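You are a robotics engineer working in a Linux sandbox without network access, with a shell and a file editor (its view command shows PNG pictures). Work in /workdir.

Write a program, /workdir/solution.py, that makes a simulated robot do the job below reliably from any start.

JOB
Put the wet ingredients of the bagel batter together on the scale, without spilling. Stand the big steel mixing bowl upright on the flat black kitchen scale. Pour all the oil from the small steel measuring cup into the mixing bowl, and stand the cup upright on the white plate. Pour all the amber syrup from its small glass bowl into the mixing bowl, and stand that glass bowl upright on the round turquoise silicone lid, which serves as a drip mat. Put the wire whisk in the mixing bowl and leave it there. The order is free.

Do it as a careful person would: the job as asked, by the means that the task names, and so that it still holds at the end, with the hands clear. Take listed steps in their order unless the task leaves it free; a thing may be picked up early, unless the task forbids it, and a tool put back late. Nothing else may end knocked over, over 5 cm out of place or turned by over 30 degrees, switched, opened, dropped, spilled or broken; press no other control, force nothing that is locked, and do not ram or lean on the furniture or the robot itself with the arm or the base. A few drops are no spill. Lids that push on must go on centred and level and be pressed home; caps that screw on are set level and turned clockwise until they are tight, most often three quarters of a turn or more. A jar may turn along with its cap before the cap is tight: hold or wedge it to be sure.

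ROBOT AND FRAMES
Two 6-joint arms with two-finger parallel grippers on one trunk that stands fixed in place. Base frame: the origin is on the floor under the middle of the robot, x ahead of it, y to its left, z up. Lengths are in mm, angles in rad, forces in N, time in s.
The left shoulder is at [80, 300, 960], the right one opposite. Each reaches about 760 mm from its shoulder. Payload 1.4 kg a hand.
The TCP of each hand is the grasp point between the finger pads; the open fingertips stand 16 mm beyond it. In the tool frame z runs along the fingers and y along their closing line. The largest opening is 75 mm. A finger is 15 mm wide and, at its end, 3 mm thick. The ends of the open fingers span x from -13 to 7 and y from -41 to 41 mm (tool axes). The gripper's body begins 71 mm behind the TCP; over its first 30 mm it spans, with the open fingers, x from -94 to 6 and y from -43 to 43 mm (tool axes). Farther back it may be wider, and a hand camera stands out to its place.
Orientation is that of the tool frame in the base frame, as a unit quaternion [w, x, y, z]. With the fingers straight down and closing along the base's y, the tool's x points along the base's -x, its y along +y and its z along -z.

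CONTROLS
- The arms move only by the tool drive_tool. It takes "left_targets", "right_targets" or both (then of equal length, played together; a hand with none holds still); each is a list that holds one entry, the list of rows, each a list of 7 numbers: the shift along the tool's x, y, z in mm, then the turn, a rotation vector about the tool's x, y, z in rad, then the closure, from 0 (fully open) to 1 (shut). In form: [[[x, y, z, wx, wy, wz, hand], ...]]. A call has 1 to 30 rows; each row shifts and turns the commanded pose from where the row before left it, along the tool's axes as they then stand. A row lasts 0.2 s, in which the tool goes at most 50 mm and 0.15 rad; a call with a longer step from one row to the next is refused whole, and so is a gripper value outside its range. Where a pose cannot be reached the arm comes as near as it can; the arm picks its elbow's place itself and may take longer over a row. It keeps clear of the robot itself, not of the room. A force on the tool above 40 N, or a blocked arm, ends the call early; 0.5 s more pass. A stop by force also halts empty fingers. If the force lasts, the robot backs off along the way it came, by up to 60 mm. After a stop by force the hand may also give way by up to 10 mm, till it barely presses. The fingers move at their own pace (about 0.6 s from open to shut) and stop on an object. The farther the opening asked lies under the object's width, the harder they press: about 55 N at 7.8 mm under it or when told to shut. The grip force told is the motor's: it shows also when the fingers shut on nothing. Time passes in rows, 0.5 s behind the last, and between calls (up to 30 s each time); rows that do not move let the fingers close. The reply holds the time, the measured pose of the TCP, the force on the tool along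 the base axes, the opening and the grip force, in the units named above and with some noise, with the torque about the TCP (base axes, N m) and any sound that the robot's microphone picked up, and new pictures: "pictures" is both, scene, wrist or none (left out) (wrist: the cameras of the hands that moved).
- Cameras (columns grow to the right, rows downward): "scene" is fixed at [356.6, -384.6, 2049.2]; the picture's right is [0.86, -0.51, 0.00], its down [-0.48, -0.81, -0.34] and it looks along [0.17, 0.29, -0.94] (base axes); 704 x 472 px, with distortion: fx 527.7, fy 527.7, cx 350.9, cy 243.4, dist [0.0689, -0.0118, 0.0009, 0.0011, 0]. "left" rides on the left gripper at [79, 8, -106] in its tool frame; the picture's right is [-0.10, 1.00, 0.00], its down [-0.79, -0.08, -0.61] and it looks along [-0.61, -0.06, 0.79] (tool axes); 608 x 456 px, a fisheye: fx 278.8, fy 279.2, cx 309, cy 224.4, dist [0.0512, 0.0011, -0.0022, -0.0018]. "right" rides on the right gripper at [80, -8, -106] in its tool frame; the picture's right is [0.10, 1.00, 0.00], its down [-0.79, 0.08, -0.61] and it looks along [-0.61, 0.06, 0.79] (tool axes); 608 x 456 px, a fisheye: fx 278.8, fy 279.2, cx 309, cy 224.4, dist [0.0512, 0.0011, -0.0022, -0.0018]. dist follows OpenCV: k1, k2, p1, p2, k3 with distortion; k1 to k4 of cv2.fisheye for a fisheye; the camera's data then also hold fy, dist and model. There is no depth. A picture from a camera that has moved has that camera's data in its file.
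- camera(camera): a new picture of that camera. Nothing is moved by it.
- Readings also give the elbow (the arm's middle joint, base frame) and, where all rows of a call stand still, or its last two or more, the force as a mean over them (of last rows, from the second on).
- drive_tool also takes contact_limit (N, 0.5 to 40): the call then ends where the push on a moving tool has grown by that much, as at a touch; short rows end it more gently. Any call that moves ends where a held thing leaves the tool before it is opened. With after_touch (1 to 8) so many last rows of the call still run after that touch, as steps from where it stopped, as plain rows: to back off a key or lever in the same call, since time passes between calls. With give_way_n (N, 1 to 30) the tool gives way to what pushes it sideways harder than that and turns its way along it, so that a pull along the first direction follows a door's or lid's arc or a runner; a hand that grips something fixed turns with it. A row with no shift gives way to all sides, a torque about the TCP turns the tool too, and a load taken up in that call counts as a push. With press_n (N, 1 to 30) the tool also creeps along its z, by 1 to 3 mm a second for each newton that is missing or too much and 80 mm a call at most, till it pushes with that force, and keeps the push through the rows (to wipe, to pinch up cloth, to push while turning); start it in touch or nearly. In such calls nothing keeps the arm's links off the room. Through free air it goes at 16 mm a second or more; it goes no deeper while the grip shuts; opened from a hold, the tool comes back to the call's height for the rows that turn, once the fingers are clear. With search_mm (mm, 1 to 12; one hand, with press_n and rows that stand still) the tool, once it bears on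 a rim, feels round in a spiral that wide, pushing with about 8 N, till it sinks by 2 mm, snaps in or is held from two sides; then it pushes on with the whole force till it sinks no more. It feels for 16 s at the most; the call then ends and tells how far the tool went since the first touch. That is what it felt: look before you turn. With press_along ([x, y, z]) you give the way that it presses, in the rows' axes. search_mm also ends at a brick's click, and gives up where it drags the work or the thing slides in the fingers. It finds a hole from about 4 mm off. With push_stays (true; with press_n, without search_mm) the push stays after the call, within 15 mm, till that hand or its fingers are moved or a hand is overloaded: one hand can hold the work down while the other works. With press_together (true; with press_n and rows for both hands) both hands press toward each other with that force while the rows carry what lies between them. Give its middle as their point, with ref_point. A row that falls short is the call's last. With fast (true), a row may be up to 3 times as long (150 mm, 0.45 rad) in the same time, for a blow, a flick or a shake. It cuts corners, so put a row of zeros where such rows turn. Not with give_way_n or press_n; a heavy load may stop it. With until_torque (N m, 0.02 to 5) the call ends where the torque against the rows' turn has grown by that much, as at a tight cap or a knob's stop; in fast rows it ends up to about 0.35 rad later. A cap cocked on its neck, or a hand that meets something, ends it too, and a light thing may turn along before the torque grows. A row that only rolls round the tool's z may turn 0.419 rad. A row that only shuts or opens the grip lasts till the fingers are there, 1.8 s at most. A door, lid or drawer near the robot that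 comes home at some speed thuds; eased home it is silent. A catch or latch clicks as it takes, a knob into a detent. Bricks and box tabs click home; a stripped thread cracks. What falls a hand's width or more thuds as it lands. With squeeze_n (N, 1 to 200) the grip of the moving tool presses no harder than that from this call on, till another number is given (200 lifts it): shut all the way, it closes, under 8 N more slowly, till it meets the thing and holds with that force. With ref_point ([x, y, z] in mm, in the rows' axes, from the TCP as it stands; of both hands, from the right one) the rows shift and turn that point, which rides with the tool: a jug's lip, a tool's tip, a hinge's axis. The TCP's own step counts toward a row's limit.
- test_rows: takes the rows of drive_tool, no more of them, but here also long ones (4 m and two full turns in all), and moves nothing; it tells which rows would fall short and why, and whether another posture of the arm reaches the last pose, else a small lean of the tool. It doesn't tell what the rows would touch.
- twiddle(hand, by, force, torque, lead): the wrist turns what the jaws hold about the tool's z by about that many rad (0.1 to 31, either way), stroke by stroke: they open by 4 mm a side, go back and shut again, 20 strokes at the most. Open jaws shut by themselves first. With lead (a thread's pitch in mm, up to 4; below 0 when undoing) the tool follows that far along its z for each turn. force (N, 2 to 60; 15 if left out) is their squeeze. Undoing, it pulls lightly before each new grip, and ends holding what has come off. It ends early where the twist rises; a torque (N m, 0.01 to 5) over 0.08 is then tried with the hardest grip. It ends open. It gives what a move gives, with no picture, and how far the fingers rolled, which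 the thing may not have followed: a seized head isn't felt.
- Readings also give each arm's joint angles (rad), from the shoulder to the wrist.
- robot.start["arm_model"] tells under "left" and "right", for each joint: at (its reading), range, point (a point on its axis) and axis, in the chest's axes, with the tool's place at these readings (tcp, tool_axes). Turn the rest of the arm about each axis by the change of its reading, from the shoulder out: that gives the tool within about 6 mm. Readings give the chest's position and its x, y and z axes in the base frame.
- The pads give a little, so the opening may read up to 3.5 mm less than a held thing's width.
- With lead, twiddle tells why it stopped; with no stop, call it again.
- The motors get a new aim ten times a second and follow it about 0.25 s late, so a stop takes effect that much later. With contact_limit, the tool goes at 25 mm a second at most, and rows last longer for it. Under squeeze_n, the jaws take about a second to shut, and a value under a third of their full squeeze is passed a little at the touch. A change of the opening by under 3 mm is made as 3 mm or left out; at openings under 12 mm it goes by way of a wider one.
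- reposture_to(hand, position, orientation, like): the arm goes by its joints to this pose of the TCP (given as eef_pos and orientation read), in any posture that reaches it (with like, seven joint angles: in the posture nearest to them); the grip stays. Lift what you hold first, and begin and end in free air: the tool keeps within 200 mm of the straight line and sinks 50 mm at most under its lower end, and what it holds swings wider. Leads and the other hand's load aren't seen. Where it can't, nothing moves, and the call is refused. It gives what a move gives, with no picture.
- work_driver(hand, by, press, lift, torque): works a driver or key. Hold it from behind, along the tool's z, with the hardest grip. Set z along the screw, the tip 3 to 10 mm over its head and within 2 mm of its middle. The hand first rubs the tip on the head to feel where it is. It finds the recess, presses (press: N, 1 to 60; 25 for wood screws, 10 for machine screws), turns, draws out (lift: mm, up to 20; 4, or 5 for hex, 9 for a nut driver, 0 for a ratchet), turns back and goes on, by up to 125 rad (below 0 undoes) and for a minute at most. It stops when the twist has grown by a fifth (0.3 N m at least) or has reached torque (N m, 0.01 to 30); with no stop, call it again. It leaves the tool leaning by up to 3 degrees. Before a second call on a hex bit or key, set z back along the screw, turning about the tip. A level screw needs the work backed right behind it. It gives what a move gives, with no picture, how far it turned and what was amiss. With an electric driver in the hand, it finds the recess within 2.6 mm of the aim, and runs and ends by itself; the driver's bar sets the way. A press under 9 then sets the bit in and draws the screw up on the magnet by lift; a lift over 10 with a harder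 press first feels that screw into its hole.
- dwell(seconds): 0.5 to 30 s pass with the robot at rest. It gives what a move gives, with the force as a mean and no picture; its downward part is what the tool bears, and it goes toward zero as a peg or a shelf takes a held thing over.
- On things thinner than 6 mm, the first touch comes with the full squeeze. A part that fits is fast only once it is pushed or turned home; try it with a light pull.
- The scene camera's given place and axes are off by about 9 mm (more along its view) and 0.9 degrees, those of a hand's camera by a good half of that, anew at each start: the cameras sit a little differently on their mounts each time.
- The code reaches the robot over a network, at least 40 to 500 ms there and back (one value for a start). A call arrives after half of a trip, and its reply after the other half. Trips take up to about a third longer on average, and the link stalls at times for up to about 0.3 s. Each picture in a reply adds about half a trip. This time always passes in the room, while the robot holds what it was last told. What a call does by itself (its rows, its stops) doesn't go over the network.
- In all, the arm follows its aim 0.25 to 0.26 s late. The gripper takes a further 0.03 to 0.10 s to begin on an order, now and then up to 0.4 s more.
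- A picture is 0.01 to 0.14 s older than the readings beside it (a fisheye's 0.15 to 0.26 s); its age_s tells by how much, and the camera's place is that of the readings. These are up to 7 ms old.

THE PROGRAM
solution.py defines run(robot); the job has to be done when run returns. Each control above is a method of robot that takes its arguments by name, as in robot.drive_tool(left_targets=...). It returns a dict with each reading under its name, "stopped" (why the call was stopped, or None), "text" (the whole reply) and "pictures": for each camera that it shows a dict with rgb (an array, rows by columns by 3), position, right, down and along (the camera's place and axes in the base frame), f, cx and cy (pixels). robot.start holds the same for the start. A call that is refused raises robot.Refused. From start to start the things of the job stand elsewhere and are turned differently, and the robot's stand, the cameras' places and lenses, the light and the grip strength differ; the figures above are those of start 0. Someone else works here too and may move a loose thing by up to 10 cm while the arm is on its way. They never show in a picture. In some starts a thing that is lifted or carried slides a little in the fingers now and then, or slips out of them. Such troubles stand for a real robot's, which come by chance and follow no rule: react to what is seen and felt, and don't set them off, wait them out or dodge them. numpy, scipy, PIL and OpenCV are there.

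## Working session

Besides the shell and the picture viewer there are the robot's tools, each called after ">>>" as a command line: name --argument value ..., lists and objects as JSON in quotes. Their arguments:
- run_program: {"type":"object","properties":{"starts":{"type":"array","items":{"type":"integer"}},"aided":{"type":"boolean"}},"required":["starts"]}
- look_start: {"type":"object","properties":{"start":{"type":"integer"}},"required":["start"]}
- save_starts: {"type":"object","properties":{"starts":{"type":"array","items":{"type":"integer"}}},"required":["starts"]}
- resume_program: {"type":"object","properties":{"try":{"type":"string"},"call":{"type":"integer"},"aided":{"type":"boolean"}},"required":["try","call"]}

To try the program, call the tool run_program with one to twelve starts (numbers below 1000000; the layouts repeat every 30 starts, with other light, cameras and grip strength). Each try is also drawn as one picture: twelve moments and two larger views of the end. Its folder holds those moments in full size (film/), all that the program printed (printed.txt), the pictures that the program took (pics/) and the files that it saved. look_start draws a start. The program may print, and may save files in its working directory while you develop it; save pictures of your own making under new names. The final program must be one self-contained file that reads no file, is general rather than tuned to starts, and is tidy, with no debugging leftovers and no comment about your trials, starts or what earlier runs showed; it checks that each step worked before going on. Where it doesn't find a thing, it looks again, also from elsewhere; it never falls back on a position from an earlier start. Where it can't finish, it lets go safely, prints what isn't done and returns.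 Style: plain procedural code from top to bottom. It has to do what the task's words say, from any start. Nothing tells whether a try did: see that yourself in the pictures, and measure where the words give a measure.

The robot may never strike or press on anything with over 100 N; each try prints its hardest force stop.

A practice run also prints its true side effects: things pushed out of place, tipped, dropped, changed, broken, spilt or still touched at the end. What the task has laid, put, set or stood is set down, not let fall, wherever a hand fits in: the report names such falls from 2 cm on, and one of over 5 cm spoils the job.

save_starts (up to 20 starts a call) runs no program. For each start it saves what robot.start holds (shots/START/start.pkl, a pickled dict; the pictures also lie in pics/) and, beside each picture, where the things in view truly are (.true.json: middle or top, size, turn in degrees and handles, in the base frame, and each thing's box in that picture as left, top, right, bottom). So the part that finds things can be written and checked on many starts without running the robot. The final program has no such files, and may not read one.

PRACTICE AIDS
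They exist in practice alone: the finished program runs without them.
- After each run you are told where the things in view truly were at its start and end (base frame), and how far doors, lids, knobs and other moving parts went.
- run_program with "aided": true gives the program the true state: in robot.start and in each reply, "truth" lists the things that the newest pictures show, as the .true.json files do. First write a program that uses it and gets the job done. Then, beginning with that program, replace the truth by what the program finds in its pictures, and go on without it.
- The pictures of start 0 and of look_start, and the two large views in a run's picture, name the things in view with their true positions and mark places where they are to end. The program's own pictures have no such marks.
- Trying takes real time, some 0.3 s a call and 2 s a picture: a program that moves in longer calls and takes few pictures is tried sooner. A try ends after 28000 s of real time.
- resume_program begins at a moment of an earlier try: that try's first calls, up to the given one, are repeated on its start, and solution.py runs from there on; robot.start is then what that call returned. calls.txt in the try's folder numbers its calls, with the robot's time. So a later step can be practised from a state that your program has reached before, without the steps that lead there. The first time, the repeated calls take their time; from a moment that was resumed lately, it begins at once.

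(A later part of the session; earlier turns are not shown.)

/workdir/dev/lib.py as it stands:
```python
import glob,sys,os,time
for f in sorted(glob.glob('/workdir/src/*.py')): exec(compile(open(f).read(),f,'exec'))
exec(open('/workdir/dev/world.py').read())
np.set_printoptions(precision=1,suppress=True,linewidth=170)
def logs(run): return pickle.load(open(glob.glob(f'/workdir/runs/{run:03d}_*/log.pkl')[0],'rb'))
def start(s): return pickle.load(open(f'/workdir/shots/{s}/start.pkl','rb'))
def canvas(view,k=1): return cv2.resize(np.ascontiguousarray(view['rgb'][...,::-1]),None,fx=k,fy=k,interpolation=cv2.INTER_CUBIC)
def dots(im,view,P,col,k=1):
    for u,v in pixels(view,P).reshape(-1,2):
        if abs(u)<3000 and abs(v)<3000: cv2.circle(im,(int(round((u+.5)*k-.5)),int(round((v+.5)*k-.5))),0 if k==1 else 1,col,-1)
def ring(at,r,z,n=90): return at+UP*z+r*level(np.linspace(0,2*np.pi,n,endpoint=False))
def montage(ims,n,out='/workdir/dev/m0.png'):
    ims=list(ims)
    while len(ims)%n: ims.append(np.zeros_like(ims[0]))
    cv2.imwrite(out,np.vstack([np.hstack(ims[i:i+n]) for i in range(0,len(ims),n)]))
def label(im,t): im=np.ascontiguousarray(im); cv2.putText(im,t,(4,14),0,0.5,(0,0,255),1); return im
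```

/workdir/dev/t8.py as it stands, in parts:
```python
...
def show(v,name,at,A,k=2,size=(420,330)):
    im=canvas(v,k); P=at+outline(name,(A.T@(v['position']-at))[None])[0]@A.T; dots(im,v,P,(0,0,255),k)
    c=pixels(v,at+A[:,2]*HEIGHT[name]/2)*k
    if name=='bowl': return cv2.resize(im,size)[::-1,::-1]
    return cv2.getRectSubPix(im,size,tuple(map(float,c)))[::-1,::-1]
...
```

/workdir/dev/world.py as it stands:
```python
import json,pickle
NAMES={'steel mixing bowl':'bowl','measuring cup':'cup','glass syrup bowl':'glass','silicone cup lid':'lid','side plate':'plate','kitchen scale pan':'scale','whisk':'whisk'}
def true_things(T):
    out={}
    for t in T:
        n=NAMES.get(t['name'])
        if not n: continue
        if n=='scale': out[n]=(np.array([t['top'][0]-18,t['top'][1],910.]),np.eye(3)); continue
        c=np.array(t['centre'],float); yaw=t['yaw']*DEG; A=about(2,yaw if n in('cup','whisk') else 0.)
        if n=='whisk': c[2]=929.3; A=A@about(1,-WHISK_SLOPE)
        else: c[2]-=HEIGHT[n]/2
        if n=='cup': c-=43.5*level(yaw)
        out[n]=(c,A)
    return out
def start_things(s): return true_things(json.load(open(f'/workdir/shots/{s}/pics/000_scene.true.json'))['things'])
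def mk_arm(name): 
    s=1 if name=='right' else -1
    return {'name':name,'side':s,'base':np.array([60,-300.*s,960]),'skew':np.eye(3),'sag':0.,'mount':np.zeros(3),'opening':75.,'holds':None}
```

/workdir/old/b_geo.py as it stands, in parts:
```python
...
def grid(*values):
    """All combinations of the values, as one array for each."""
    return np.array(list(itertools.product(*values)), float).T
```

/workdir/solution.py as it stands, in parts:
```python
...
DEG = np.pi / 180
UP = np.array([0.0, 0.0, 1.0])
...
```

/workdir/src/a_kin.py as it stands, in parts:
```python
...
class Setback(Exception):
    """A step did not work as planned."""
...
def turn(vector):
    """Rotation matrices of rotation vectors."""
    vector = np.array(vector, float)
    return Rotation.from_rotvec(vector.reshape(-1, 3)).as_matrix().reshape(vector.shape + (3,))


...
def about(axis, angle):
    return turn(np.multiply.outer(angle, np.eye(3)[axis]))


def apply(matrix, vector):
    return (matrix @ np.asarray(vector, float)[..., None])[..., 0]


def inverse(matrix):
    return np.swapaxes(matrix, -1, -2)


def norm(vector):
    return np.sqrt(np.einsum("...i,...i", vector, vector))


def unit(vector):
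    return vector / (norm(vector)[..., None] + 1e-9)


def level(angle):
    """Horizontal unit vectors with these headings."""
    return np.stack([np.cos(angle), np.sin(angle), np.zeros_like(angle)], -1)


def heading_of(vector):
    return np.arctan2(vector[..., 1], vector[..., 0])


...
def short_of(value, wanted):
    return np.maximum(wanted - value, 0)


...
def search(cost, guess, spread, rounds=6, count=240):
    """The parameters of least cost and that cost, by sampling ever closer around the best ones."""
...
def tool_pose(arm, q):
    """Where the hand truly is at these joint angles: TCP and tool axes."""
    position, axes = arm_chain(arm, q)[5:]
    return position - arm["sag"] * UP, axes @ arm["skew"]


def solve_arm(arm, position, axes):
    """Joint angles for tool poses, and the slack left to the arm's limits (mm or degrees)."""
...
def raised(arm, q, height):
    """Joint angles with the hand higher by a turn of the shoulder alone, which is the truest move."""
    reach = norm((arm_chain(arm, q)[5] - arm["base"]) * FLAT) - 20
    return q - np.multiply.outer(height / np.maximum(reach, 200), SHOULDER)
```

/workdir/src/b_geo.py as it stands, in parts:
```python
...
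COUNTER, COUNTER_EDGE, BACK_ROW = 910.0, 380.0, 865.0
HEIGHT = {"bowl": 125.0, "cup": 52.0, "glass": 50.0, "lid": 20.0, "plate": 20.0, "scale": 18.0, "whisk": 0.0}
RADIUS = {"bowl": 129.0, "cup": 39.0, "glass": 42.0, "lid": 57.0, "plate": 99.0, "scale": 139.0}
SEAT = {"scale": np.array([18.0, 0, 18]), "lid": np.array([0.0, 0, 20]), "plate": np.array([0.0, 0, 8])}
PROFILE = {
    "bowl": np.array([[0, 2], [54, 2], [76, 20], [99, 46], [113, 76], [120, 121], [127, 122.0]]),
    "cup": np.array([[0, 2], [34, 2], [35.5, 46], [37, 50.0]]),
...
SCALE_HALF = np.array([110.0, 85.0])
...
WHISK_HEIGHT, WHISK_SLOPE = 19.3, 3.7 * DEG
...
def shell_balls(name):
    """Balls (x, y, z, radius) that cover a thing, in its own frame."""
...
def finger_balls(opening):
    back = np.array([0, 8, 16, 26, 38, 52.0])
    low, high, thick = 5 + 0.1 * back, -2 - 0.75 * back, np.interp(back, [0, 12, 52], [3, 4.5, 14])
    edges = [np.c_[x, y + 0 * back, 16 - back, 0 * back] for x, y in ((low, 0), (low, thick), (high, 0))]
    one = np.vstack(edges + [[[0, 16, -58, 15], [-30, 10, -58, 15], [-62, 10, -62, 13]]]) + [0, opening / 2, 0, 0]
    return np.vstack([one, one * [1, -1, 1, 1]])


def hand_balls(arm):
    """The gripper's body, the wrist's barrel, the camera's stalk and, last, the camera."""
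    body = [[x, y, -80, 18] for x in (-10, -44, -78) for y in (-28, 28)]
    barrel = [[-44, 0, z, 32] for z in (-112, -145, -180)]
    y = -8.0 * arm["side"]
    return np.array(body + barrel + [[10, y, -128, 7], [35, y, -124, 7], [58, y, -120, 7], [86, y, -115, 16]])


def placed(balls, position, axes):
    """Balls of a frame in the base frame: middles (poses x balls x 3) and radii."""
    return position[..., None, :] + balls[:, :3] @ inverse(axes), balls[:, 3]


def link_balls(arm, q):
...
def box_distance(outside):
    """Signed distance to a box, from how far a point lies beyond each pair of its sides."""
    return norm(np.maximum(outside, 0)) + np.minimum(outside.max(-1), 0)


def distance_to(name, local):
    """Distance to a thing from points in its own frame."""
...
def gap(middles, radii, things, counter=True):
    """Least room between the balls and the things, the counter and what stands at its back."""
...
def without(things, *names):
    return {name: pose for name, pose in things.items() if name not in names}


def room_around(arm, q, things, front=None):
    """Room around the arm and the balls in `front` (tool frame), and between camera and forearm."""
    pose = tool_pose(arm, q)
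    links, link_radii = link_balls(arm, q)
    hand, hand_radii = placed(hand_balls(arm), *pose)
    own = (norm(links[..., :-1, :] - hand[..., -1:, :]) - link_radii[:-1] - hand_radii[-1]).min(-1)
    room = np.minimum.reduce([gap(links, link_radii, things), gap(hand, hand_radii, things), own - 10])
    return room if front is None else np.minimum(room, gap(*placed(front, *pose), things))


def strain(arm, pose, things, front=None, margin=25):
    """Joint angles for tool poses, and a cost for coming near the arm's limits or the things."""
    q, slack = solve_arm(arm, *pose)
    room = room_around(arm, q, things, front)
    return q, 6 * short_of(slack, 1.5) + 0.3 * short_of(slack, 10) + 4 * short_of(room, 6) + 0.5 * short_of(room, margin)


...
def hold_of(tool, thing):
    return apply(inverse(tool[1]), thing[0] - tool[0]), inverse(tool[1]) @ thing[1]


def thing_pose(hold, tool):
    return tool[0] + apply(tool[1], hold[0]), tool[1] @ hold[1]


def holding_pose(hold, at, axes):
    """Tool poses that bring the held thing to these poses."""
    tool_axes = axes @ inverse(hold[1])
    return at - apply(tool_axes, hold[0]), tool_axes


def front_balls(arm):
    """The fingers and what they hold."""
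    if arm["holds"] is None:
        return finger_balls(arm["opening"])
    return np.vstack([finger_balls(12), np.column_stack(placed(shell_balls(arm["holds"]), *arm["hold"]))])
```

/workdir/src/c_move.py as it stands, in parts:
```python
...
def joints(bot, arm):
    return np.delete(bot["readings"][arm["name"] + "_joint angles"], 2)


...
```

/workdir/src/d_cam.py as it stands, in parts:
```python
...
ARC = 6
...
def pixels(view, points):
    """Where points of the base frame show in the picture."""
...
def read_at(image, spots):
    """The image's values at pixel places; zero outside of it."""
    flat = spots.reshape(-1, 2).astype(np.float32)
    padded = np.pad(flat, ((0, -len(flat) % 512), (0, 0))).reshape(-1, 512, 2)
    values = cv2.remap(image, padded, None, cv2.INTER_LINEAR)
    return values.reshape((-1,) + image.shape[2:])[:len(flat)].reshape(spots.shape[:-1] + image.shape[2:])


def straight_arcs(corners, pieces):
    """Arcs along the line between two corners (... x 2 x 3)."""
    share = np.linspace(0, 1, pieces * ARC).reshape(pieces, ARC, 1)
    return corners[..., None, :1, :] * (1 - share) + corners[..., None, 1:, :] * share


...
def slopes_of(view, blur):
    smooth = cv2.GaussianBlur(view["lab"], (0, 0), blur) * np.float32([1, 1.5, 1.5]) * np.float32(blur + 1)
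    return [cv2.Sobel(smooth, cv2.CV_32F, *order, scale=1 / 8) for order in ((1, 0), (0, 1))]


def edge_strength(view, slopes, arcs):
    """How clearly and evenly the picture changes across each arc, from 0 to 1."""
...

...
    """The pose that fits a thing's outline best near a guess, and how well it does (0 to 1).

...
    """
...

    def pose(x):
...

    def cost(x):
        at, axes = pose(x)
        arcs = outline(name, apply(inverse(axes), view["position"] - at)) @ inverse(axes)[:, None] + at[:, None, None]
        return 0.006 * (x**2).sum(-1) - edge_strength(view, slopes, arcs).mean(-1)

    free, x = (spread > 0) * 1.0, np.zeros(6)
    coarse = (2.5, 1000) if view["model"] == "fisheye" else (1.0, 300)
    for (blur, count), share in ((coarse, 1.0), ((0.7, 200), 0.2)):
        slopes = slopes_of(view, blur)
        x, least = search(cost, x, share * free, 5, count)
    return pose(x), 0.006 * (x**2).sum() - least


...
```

View /workdir/dev/m0.png

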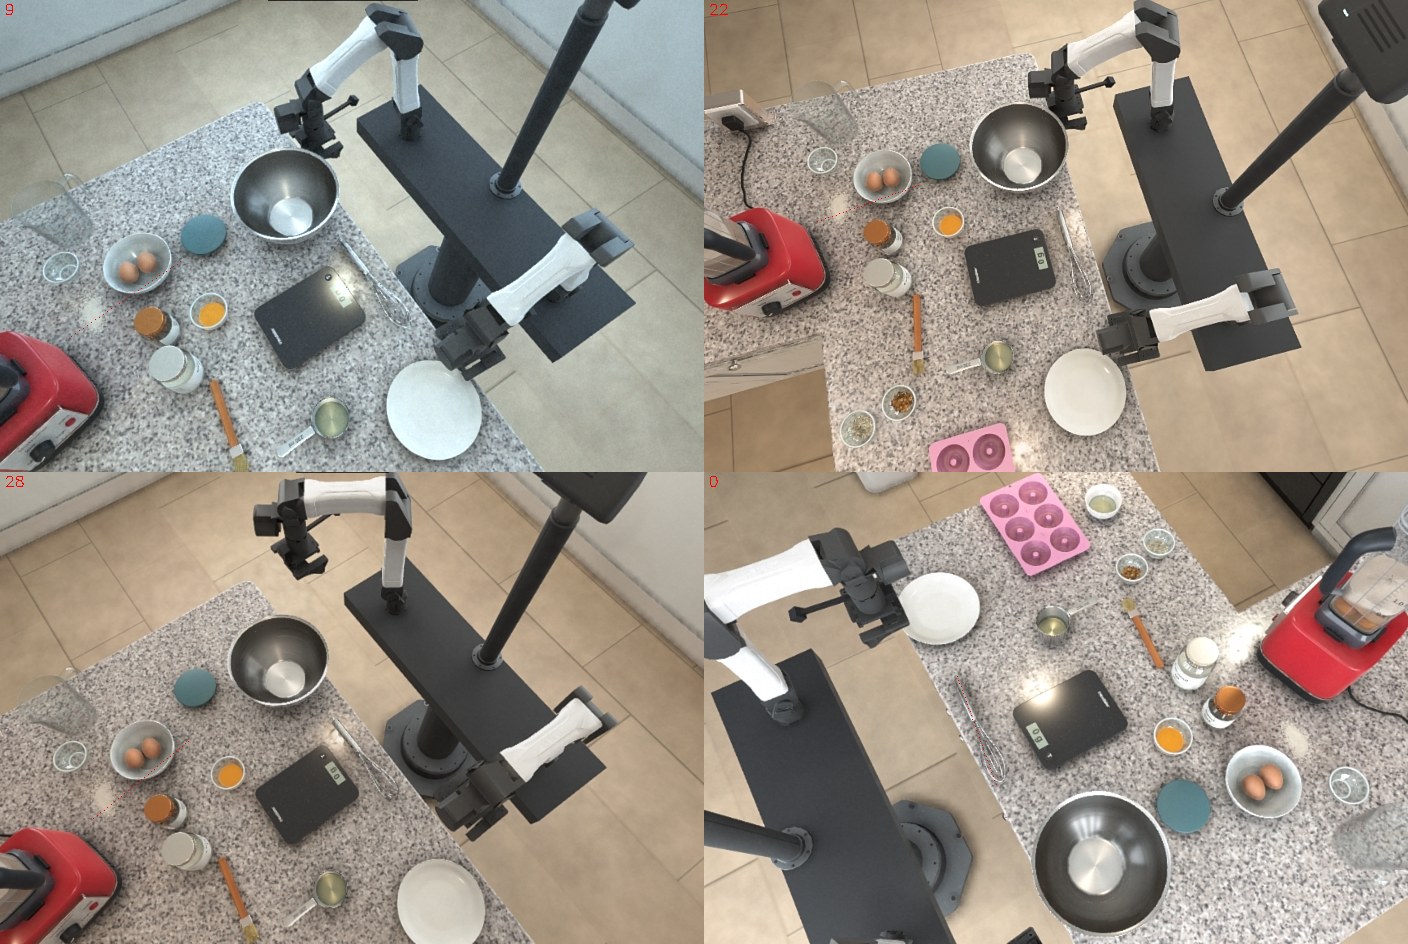

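```bash
cd /workdir && python3 - <<'EOF'
s=open('src/d_cam.py').read()
a=s.index('def fit_pose'); b=s.index('    def cost(x):\n        at, axes = pose(x)')
s=s[:a]+'''def fit_pose(view, name, guess, spread, pivot=None):
    """The pose that fits a thing's outline best near a guess, and how well it does (0 to 1).

    The spread tells how far it may be shifted along the guess's axes (mm), and turned about
    these axes through the pivot (degrees).
    """
    spread, pivot = np.array(spread, float) * [1, 1, 1, DEG, DEG, DEG], guess[0] if pivot is None else pivot

    def pose(x):
        swing = turn(x[..., 3:] * spread[3:] @ guess[1].T)
        return pivot + apply(swing, guess[0] - pivot) + x[..., :3] * spread[:3] @ guess[1].T, swing @ guess[1]

'''+s[b:]
open('src/d_cam.py','w').write(s)
EOF
cat > src/e_scene.py <<'EOF'


# ---------------------------------------------------------------- finding things from above

CELL = 3.0
MAP = np.stack(np.meshgrid(np.arange(300, 930, CELL), np.arange(-850, 850, CELL), [0.0], indexing="ij"), -1)[:, :, 0]
PATTERN = {  # cue, its height, the band that shows it, the band around it that does not
    "bowl": ("dark", 122, (92, 116), (122, 140)), "scale": ("dark", 16, (-90, -5), (5, 18)),
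    "plate": ("white", 16, (0, 92), (106, 118)), "lid": ("teal", 18, (0, 50), (62, 72)),
    "glass": ("amber", 17, (0, 27), (38, 50)), "cup": ("olive", 18, (0, 24), (45, 56)),
}
LEAST_MATCH = {"bowl": 0.45, "scale": 0.45, "plate": 0.45, "lid": 0.7, "glass": 0.6, "cup": 0.7, "whisk": 0.55}


def ramp(value, low, high):
    return np.clip((value - low) / (high - low), 0, 1)


def cues_of(bot, view):
    """Images of how well each pixel matches a kind of surface, judged against the counter."""
    shown = np.ones(view["lab"].shape[:2], np.float32)
    for arm in bot["arms"]:
        q = joints(bot, arm)
        pose = tool_pose(arm, q)
        for middles, radii in (link_balls(arm, q), placed(np.vstack([hand_balls(arm), front_balls(arm)]), *pose)):
            depths = (middles - view["position"]) @ view["axes"][:, 2]
            for spot, radius, depth in zip(pixels(view, middles), radii, depths):
                if depth > radius + 25:
                    cv2.circle(shown, (int(spot[0]), int(spot[1])), int(view["f"] * (radius / depth + 0.018)), 0, -1)
    stone = pixels(view, MAP[40:180:2, 160:400:2] + COUNTER * UP)
    stone = stone[read_at(shown, stone) > 0.99]
    base = np.median(read_at(view["lab"], stone), axis=0)
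    light = view["lab"][..., 0] / base[0]
    a, b = (view["lab"][..., i] - base[i] * light for i in (1, 2))
    rough = np.sqrt(cv2.GaussianBlur((light - cv2.GaussianBlur(light, (0, 0), 1.5))**2, (0, 0), 1.5))
    smooth = ramp(rough / np.median(read_at(rough, stone)), 0.7, 0.35)
    cues = {"dark": ramp(light, 0.85, 0.6), "white": smooth * ramp(light, 1.0, 1.12), "teal": ramp(-a - 0.3 * b, 4, 11),
            "amber": ramp(b, 32, 48), "olive": ramp(b - 1.5 * a, 5, 13) * ramp(b, 48, 38),
            "grey": ramp(np.hypot(a, b), 16, 10), "light": light, "shown": shown}
    return {name: cue.astype(np.float32) for name, cue in cues.items()}


def free_cells(view, cues, things, height):
    """Cells of the map at this height which neither the arms nor the things hide."""
    free = cv2.erode(read_at(cues["shown"], pixels(view, MAP + height * UP)), np.ones((3, 3))) > 0.99
    for name, (at, axes) in things.items():
        top = at[2] + HEIGHT[name]
        if top > height and name != "whisk":
            share = (view["position"][2] - top) / (view["position"][2] - height)
            local = (view["position"] * (1 - share) + MAP * share - at) * FLAT @ axes + UP * (HEIGHT[name] - 1)
            free &= norm(local[..., :2]) > RADIUS[name] + 2 if name != "scale" else distance_to(name, local) > 2
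    return free


def best_cell(scores, near, farthest):
    """Middle, index and score of the best cell of a stack of maps, on the counter or near a place."""
    allowed = (MAP[..., 0] > COUNTER_EDGE - 10) & (MAP[..., 0] < farthest)
    if near is not None:
        allowed &= norm((MAP - near) * FLAT) < 220
    scores = np.where(allowed, scores, -1)
    index, row, column = np.unravel_index(scores.argmax(), scores.shape)
    return MAP[row, column], index, scores.max()


def mean_over(image, cells):
    """For each cell of a map, the mean over a pattern of cells around it."""
    return cv2.filter2D(np.float32(image), -1, np.float32(cells / cells.sum()))


def pattern_cells(yaw):
    steps = np.arange(-66, 67) * CELL
    return np.stack(np.meshgrid(steps, steps, indexing="ij"), -1) @ about(2, yaw)[:2, :2]


def find_by_surface(view, cues, name, others, near):
    """A thing's rough pose and how well it matches, by a patch of its colour and size."""
    cue, height, *bands = PATTERN[name]
    floor = COUNTER if near is None else near[2]
    free = free_cells(view, cues, others, floor + height)
    image = free * read_at(cues[cue], pixels(view, MAP + (floor + height) * UP))
    yaws, scores = np.arange(-30, 31, 6) * DEG if name == "scale" else np.zeros(1), []
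    for yaw in yaws:
        out = box_distance(np.abs(pattern_cells(yaw)) - SCALE_HALF) if name == "scale" else norm(pattern_cells(yaw))
        parts = [(out >= low) & (out < high) for low, high in bands]
        inside, around = (mean_over(image, part) / (0.3 + 0.7 * mean_over(free, part)) for part in parts)
        scores.append(inside - around)
    at, index, score = best_cell(np.array(scores), near, BACK_ROW - 10)
    return (at + floor * UP, about(2, yaws[index])), score


def find_whisk(view, cues, others, near):
    """The whisk's handle is a bright, even bar on speckled stone; its wires streak on from one end."""
    light, grey = (read_at(cues[cue], pixels(view, MAP + (COUNTER + 14) * UP)) for cue in ("light", "grey"))
    free = free_cells(view, cues, others, COUNTER + 14)
    bright = grey * ramp(100 * light / (cv2.medianBlur(np.uint8(np.clip(100 * light, 0, 255)), 21) + 1.0), 1.0, 1.2)
    slope = np.stack([cv2.Sobel(light, -1, 0, 1), cv2.Sobel(light, -1, 1, 0)], -1)
    slope /= np.median(norm(slope[40:180][free[40:180]]))
    yaws, scores = np.arange(0, 180, 3) * DEG, []
    for yaw in yaws:
        lengthwise, crosswise = np.moveaxis(np.abs(slope @ about(2, yaw)[:2, :2]), -1, 0)
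        bar = np.where(free, bright + ramp(lengthwise, 0.7, 0.1), 0.8)
        streak = free * grey * (crosswise - lengthwise) / (crosswise + lengthwise + 0.5)
        along, across = np.moveaxis(pattern_cells(yaw), -1, 0)
        middle, short = np.abs(across) < 4.5, np.abs(along) < 56
        left, right = (mean_over(bar, short & (np.abs(across - aside) < 6)) for aside in (19, -19))
        ends = mean_over(bar, middle & (np.abs(np.abs(along) - 69) < 7))
        handle = 0.5 * mean_over(bar, middle & short) - 0.4 * np.maximum(left, right) - 0.1 * ends
        for way in (1, -1):
            wires = mean_over(streak, np.abs(across) < np.interp(way * along, [64, 170, 198], [6, 28, 20], 0, 0))
            scores.append(handle + 2 * np.minimum(wires, 0.17))
    at, index, score = best_cell(np.array(scores), near, 720)
    yaw = yaws[index // 2] + np.pi * (index % 2)
    return (at + 78 * level(yaw) + (COUNTER + WHISK_HEIGHT) * UP, about(2, yaw) @ about(1, -WHISK_SLOPE)), score


def with_handle(view, cup):
    """The cup's pose, turned to where its handle shows."""
    yaws = np.arange(0, 360, 2) * DEG
    edge = np.array([[50, 8, 50], [118, 9, 50.0]])
    arcs = straight_arcs(np.array([edge, edge * [1, -1, 1]]), 2).reshape(-1, ARC, 3)
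    strength = edge_strength(view, slopes_of(view, 0.7), cup[0] + arcs @ inverse(about(2, yaws))[:, None])
    return cup[0], about(2, yaws[strength.mean(-1).argmax()])


def find(bot, view, cues, name):
    """A thing's pose in a view from above, or None if it does not show."""
    things = bot["things"]
    others, near = without(things, name), things[name][0] if name in things else None
    if name == "whisk":
        pose, match = find_whisk(view, cues, others, near)
        return pose if match > LEAST_MATCH[name] else None
    pose, match = find_by_surface(view, cues, name, others, near)
    if match < LEAST_MATCH[name]:
        return None
    pose = fit_pose(view, name, standing(things, name, pose), (6, 6, 0, 0, 0, 3 * (name == "scale")))[0]
    return with_handle(view, pose) if name == "cup" else pose
EOF
cat > src/f_plan.py <<'EOF'


# ---------------------------------------------------------------- planning grips, rests and pours

WALL = {"bowl": (122.0, 9 * DEG, 26), "cup": (36.5, 2 * DEG, 13), "glass": (39.5, 7 * DEG, 13)}  # radius, flare, depth
OPENING = {"bowl": 50.0, "cup": 38.0, "glass": 38.0, "whisk": 56.0}
BEARABLE_LEAN = {"bowl": 2 * DEG, "cup": 5 * DEG, "glass": 8 * DEG}
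WHISK_GRIP, WHISK_BALLOON, WHISK_LEAN = np.array([-116.0, 0, 0]), np.array([117.0, 0, 0]), 35 * DEG
POUR_TILTS = (38, 58, 78, 98, 118, 18)


def pinch(name, thing, side, x):
    """Tool poses that pinch a vessel's wall, the holds that come of it, and how awkward they are.

    The fingers run along the wall, one way or the other by `side`. x holds the heading from the
    pinch to the vessel's middle, the fingers' dip, and their lean, twist and shift against the wall.
    """
    radius, flare, depth = WALL[name]
    heading, dip, lean, twist, shift = np.moveaxis(x[..., :5], -1, 0)
    inward, cos, sin = level(heading), np.cos(dip)[..., None], np.sin(dip)[..., None]
    down, along = inward * np.sin(flare) - UP * np.cos(flare), side * np.cross(inward, UP)
    ahead, under = cos * along + sin * down, cos * down - sin * along
    axes = np.stack([under, np.cross(ahead, under), ahead], -1)
    pivot = thing[0] + UP * HEIGHT[name] - radius * inward + depth / 3 * down
    lever = depth * (2 / 3 * down + 0.45 * along * cos / np.maximum(sin, 0.3)) - 16 * ahead
    swing = about(2, twist) @ turn(side * along * lean[..., None])
    pose = pivot + apply(swing, lever + 30 * shift[..., None] * axes[..., 1]), swing @ axes
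    awkward = (lean**2 + twist**2) / BEARABLE_LEAN[name]**2 + (dip / DEG - 33)**2 / 36 + 36 * shift**2
    return pose, hold_of((pivot + lever, axes), thing), awkward


def handle_grip(name, thing, side, x):
    """As pinch, for the whisk's handle; x holds the fingers' slant along it and their roll about it."""
    slant, roll = x[..., 0], x[..., 1]
    axes = thing[1] @ about(0, roll) @ about(1, slant) @ np.diag([-side, side, -1.0])
    pose = thing[0] + thing[1] @ WHISK_GRIP - 6 * axes[..., 2], axes
    return pose, hold_of(pose, thing), (slant / DEG / 12)**2 + (roll / DEG / 5)**2


def grip_of(name, thing, side, x):
    return (handle_grip if name == "whisk" else pinch)(name, thing, side, x)


def grip_cost(arm, things, name, pose):
    """What speaks against these tool poses for a grip; the fingers need play on their way down."""
    cost = strain(arm, pose, things, margin=18)[1]
    fingers, radii = placed(finger_balls(OPENING[name]), *pose)
    room = gap(fingers, radii, without(things, name), counter=name != "whisk")
    cost += 4 * short_of(room, 5) + 0.5 * short_of(room, 15)
    if name == "whisk":
        return cost
    play = np.minimum.reduce([gap(fingers + rise * UP, radii, {name: things[name]}, False) for rise in (0, 7, 14)])
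    return cost + 4 * short_of(play, 5) + 0.5 * short_of(play, 9)


def rest_of(name, things, y):
    """Poses of a thing where it is to end, and how awkward they are.

    y holds its heading, then a vessel's shift and tilt or the whisk's roll.
    """
    at, axes = things[TARGET[name]]
    if name == "whisk":
        leaning = about(2, y[..., 0]) @ about(1, WHISK_LEAN) @ about(0, y[..., 1])
        return (at + 32 * level(y[..., 0]) + 32 * UP - leaning @ WHISK_BALLOON, leaning), 0
    shift, tilt = (np.concatenate([part, 0 * part[..., :1]], -1) for part in (60 * y[..., 1:3], 0.3 * y[..., 3:5]))
    pose = at + axes @ SEAT[TARGET[name]] + shift, turn(tilt) @ about(2, y[..., 0])
    return pose, (norm(shift) / 6)**2 + (norm(tilt) / DEG / 2)**2


def rest_cost(arm, things, name, hold, y):
    rest, awkward = rest_of(name, things, y)
    cost = strain(arm, holding_pose(hold, *rest), without(things, name), finger_balls(OPENING[name]))[1]
    room = gap(*placed(shell_balls(name), *rest), without(things, name, TARGET[name]), False)
    return cost + awkward + 4 * short_of(room, 6) + 0.3 * short_of(room, 30)


def plan_grip(bot, name, arm, side, guess=None):
    """The cost and the parameters of the best grip from which the thing can also be put in its place."""
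    things = bot["things"]

    def cost(x):
        pose, hold, awkward = grip_of(name, things[name], side, x)
        stray = 0 if guess is None else ((x - guess)[:, :5]**2).sum(-1) * 60
        return awkward + stray + grip_cost(arm, things, name, pose) + rest_cost(arm, things, name, hold, x[:, 5:])

    if guess is not None:
        return search(cost, guess, np.full(10, 0.06))[::-1]
    facing = heading_of(things[name][0] - arm["base"]) + side * np.pi / 2
    first, second = ([0], [0]) if name == "whisk" else (facing + np.array([-0.8, -0.4, 0, 0.4]) * side, [0.55])
    starts = grid(first, second, [0], [0], [0], np.arange(0, 6.2, 0.3), [0], [0], [0], [0]).T
    return search(cost, search(cost, starts, np.full(10, 0.15), 6, 600)[0], np.full(10, 0.1))[::-1]


def choose_grip(bot, name):
    """Arm, side and parameters of the grip; a vessel that is to pour is held so that it tips inward."""
    options = [(arm, side) for arm in bot["arms"] for side in ((arm["side"],) if name in DRAIN_TIME else (1, -1))]
    (cost, x), arm, side = min(((plan_grip(bot, name, *option), *option) for option in options), key=lambda o: o[0][0])
    if cost > 200:
        raise Setback(f"the {name} is out of reach")
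    return arm, side, x


def plan_rest(bot, arm, guess=None):
    """Parameters and joint angles that put the held thing in its place."""
    name, hold, things = arm["holds"], arm["hold"], bot["things"]
    starts = grid(np.arange(0, 6.2, 0.15), [0], [0], [0], [0]).T if guess is None else guess
    y = search(lambda y: rest_cost(arm, things, name, hold, y) + (0 if guess is None else 60 * ((y - guess)**2).sum(-1)),
               starts, np.full(5, 0.15 if guess is None else 0.05), 8)[0]
    return y, solve_arm(arm, *holding_pose(hold, *rest_of(name, things, y)[0]))[0]


def plan_lift(bot, arm, hold, name):
    """Joint angles that hold a thing upright above where it stands, or nearer by if that is too far."""
    at, axes = bot["things"][name]
    others, front = without(bot["things"], name), front_balls(dict(arm, holds=name, hold=hold))

    def lifted(y):
        return strain(arm, holding_pose(hold, at + 65 * UP + 100 * y[..., 1:], about(2, y[..., :1])[..., 0, :, :] @ axes), others, front)

    y = search(lambda y: lifted(y)[1] + 15 * (y**2).sum(-1) + 100 * short_of(y[:, 3], 0), np.zeros(4), np.full(4, 0.4), 8)[0]
    return lifted(y)[0]


def plan_look(bot, arm, name, near):
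    """Joint angles near the given ones from which the hand's camera sees a thing from above."""
    at, axes = bot["things"][name]
    middle = at + (-70 * axes[:, 0] if name == "whisk" else HEIGHT[name] * UP)
    distance, front = 150 + 1.2 * RADIUS.get(name, 60), front_balls(arm)

    def cost(q):
        position, tool = tool_pose(arm, q)
        sight = middle - position - tool @ [80, 0, -106]
        off_axis = np.arccos(np.clip((unit(sight) * (tool @ [-0.27, 0, 0.96])).sum(-1), -1, 1)) / DEG
        steepness = np.arcsin(-unit(sight)[:, 2]) / DEG
        return (strain(arm, (position, tool), bot["things"], front, 45)[1] + (short_of(steepness, 33) / 2)**2
                + (short_of(13, off_axis) / 3)**2 + ((norm(sight) - distance) / 20)**2 + (norm((q - near) * LEVERS) / 80)**2)

    return search(cost, raised(arm, near, 90), np.full(6, 0.2), 8)[0]


def plan_pour(bot, arm):
    """Joint angles that tip the held vessel ever farther, with its lip over the mixing bowl's middle."""
    name, hold, bowl, front = arm["holds"], arm["hold"], bot["things"]["bowl"][0], front_balls(arm)
    away = heading_of(hold[1].T @ hold[0])

    def tipped(tilt, plan):
        """A plan holds the lip's place on the rim, the heading of the pour and the lip's position."""
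        axes = about(2, plan[..., 1]) @ about(1, tilt * DEG) @ about(2, -plan[..., 0])
        lip = RADIUS[name] * level(plan[..., 0]) + HEIGHT[name] * UP
        return strain(arm, holding_pose(hold, plan[..., 2:] - apply(axes, lip), axes), bot["things"], front, 30)

    def cost(plan):
        off = norm((plan[:, 2:] + 12 * level(plan[:, 1]) - bowl) * FLAT)
        change = (((plan - before) / [0.1, 0.1, 12, 12, 12])**2).sum(-1)
        return (4 * tipped(tilt, plan)[1] + 40 * short_of(1.0, np.abs(plan[:, 0] - away))
                + (off / (12 if tilt > 30 else 25))**2 + 0.15 * plan[:, 4] + (1 if plans else 0.1) * change)

    plans = {}
    for tilt in POUR_TILTS:
        facing = heading_of(bowl - arm["base"]) + away - heading_of(hold[1][2])
        before = plans[min(plans, key=lambda other: abs(other - tilt))] if plans else np.r_[away, facing, bowl + 180 * UP]
        plans[tilt] = search(cost, before, [0.3, 0.3, 30, 30, 20], 8)[0]
    stops = np.array([tipped(tilt, plans[tilt])[0] for tilt in sorted(plans)])
    if max(norm((plan[2:] - bowl) * FLAT) for plan in plans.values()) > 85 or room_around(arm, stops, bot["things"], front).min() < 8:
        raise Setback(f"no safe way to pour from the {name}")
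    return stops
EOF
python3 - <<'EOF'
s=open('/workdir/src/b_geo.py').read()
s=s.replace('''PROFILE = {
    "bowl"''','''TARGET = {"bowl": "scale", "glass": "lid", "cup": "plate", "whisk": "bowl"}
DRAIN_TIME = {"glass": 22.0, "cup": 8.0}
PROFILE = {
    "bowl"''')
s=s.replace('''def room_around(''','''def standing(things, name, pose):
    """The pose at the height of what it stands on there: its target or the counter."""
    height = COUNTER
    if name in PROFILE and TARGET[name] in things:
        at, axes = things[TARGET[name]]
        if distance_to(TARGET[name], (pose[0] - at) * FLAT @ axes + UP) < 0:
            height = at[2] + SEAT[TARGET[name]][2]
    return pose[0] * FLAT + height * UP, about(2, heading_of(pose[1][:, 0]))


def room_around(''')
open('/workdir/src/b_geo.py','w').write(s)
EOF
cat > dev/t15.py <<'EOF'
exec(open('/workdir/dev/lib.py').read())
def desc(arm,things,pose,front=None):
    q,s=solve_arm(arm,*pose); return f'slack {s:4.1f} room {room_around(arm,q[None],things,front)[0]:4.1f}'
for s in (map(int,sys.argv[1:]) if sys.argv[1:] else range(30)):
    if s%30==3: continue
    T=start_things(s); bot={'arms':[mk_arm('left'),mk_arm('right')],'things':T}; print(s,'y0',T['scale'][0][1])
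    for name in TARGET:
        t=time.time()
        try: arm,side,x=choose_grip(bot,name)
        except Setback as e: print('   ',e); continue
        c,x=plan_grip(bot,name,arm,side,x)
        pose,hold,awk=grip_of(name,T[name],side,x); q=solve_arm(arm,*pose)[0]; arm['opening']=OPENING[name]
        ql=plan_look(bot,arm,name,q); qu=plan_lift(bot,arm,hold,name); up=thing_pose(hold,tool_pose(arm,qu))[0]-T[name][0]
        d=desc(arm,T,pose); gc=grip_cost(arm,T,name,(pose[0][None],pose[1][None]))[0]
        arm['holds'],arm['hold']=name,hold; T.pop(name); extra=''
        if name in DRAIN_TIME:
            try: P=plan_pour(bot,arm); extra=f'pour room {room_around(arm,P,T,front_balls(arm)).min():.0f} slack {solve_arm(arm,*tool_pose(arm,P))[1].min():.0f}'
            except Setback as e: extra=str(e)
        y,qr=plan_rest(bot,arm); rest=rest_of(name,T,y)[0]
        print(f'   {name:5s} {arm["name"][0]}{side:+d} c {c:5.1f} grip {gc:4.1f} x',(x[1:4]/DEG).round() if name!='whisk' else (x[:2]/DEG).round(),d,'look',(tool_pose(arm,ql)[0]-pose[0]).round(),'lift',up.round(),'| rest',(y[1:]*[60,60,17,17]).round(),desc(arm,T,tool_pose(arm,qr),finger_balls(OPENING[name])),extra,f'{time.time()-t:.0f}s')
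        T[name]=rest; arm['holds']=None
EOF
timeout 550 python3 dev/t15.py 0 1 5 19
```

```text
0 y0 -60.0
   bowl  r+1 c   0.0 grip  0.0 x [33. -0. -0.] slack 51.5 room 23.2 look [-91.  90. 146.] lift [ 0.  0. 65.] | rest [0. 0. 0. 0.] slack 60.2 room 87.4  3s
   glass r+1 c   6.2 grip  0.3 x [33. 19.  3.] slack  9.4 room 18.0 look [-32.   2. 106.] lift [-57. -14.  65.] | rest [0. 0. 0. 0.] slack 30.9 room 30.4 pour room 30 slack 6 3s
   cup   l-1 c   3.2 grip  1.0 x [37.  1.  3.] slack 30.7 room 32.5 look [-30. -21. 105.] lift [-7.  2. 65.] | rest [-0. -0.  1. -1.] slack 36.3 room 23.3 pour room 30 slack 10 3s
   whisk l-1 c  11.5 grip  0.0 x [-0.  0.] slack 16.8 room 58.4 look [  7. -35.  86.] lift [-6.  0. 65.] | rest [-54.  -3.   1.  -2.] slack  4.4 room 43.8  2s
1 y0 -160.0
   bowl  r+1 c   0.0 grip  0.0 x [33. -0. -0.] slack 44.4 room 23.2 look [  1.  94. 162.] lift [ 0.  0. 65.] | rest [0. 0. 0. 0.] slack 20.8 room 56.2  4s
   glass r+1 c  23.2 grip  9.0 x [29. 26. 14.] slack  2.2 room  6.9 look [-52. -40. 101.] lift [-60. -58.  75.] | rest [0. 0. 0. 0.] slack 17.9 room 27.4 pour room 30 slack 10 4s
   cup   l-1 c   5.7 grip  2.4 x [39.  5. -0.] slack  4.2 room 18.0 look [-23. -24.  93.] lift [-40.  14.  65.] | rest [-0.  0.  1.  1.] slack 26.2 room 23.4 pour room 23 slack 2 3s
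   whisk r-1 c  11.5 grip  0.0 x [-0.  0.] slack 19.4 room 46.3 look [ 3. 18. 88.] lift [-7.  0. 65.] | rest [-46.  -7.  -4.  -3.] slack 12.7 room 44.1  2s
5 y0 40.0
   bowl  r-1 c   0.0 grip  0.0 x [33.  0.  0.] slack 50.8 room 22.7 look [-113. -102.  142.] lift [-0.  0. 65.] | rest [0. 0. 0. 0.] slack 22.8 room 61.4  4s
   glass r+1 c  28.3 grip  7.4 x [31. 34. 11.] slack  1.6 room 11.0 look [-30.  -7.  96.] lift [-86. -27.  65.] | rest [0. 0. 0. 0.] slack 28.5 room 30.3 pour room 30 slack 4 3s
   cup   l-1 c   3.2 grip  1.0 x [37.  1.  2.] slack 12.8 room 32.2 look [-24.   3.  92.] lift [-12.   2.  66.] | rest [0. 0. 0. 1.] slack 23.7 room 23.3 pour room 30 slack 3 3s
   whisk l+1 c  12.2 grip  0.0 x [-10.   0.] slack 27.5 room 38.5 look [ 0.  4. 69.] lift [-0.  0. 65.] | rest [-47. -12.  -1.  -1.] slack 10.3 room 24.0  2s
19 y0 -60.0
   bowl  r+1 c   0.0 grip  0.0 x [33. -0. -0.] slack 44.4 room 23.2 look [ -2. 103. 160.] lift [-0. -0. 65.] | rest [0. 0. 0. 0.] slack 10.4 room 62.9  4s
   glass r+1 c   0.7 grip  0.0 x [34.  1. -5.] slack 30.7 room 23.2 look [-33.  -5.  96.] lift [ -8. -22.  65.] | rest [0. 0. 0. 0.] slack 25.1 room 30.4 pour room 30 slack 4 3s
   cup   l-1 c   3.2 grip  1.0 x [37.  1.  3.] slack 32.0 room 28.7 look [-21. -21. 105.] lift [-5.  2. 66.] | rest [0. 0. 1. 0.] slack 58.5 room 23.2 pour room 30 slack 6 4s
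   whisk r-1 c  11.5 grip  0.0 x [-0.  0.] slack 16.2 room 36.1 look [-17.  34.  85.] lift [-7. -3. 65.] | rest [46. -0. -7. -5.] slack 13.2 room 44.1  3s
```

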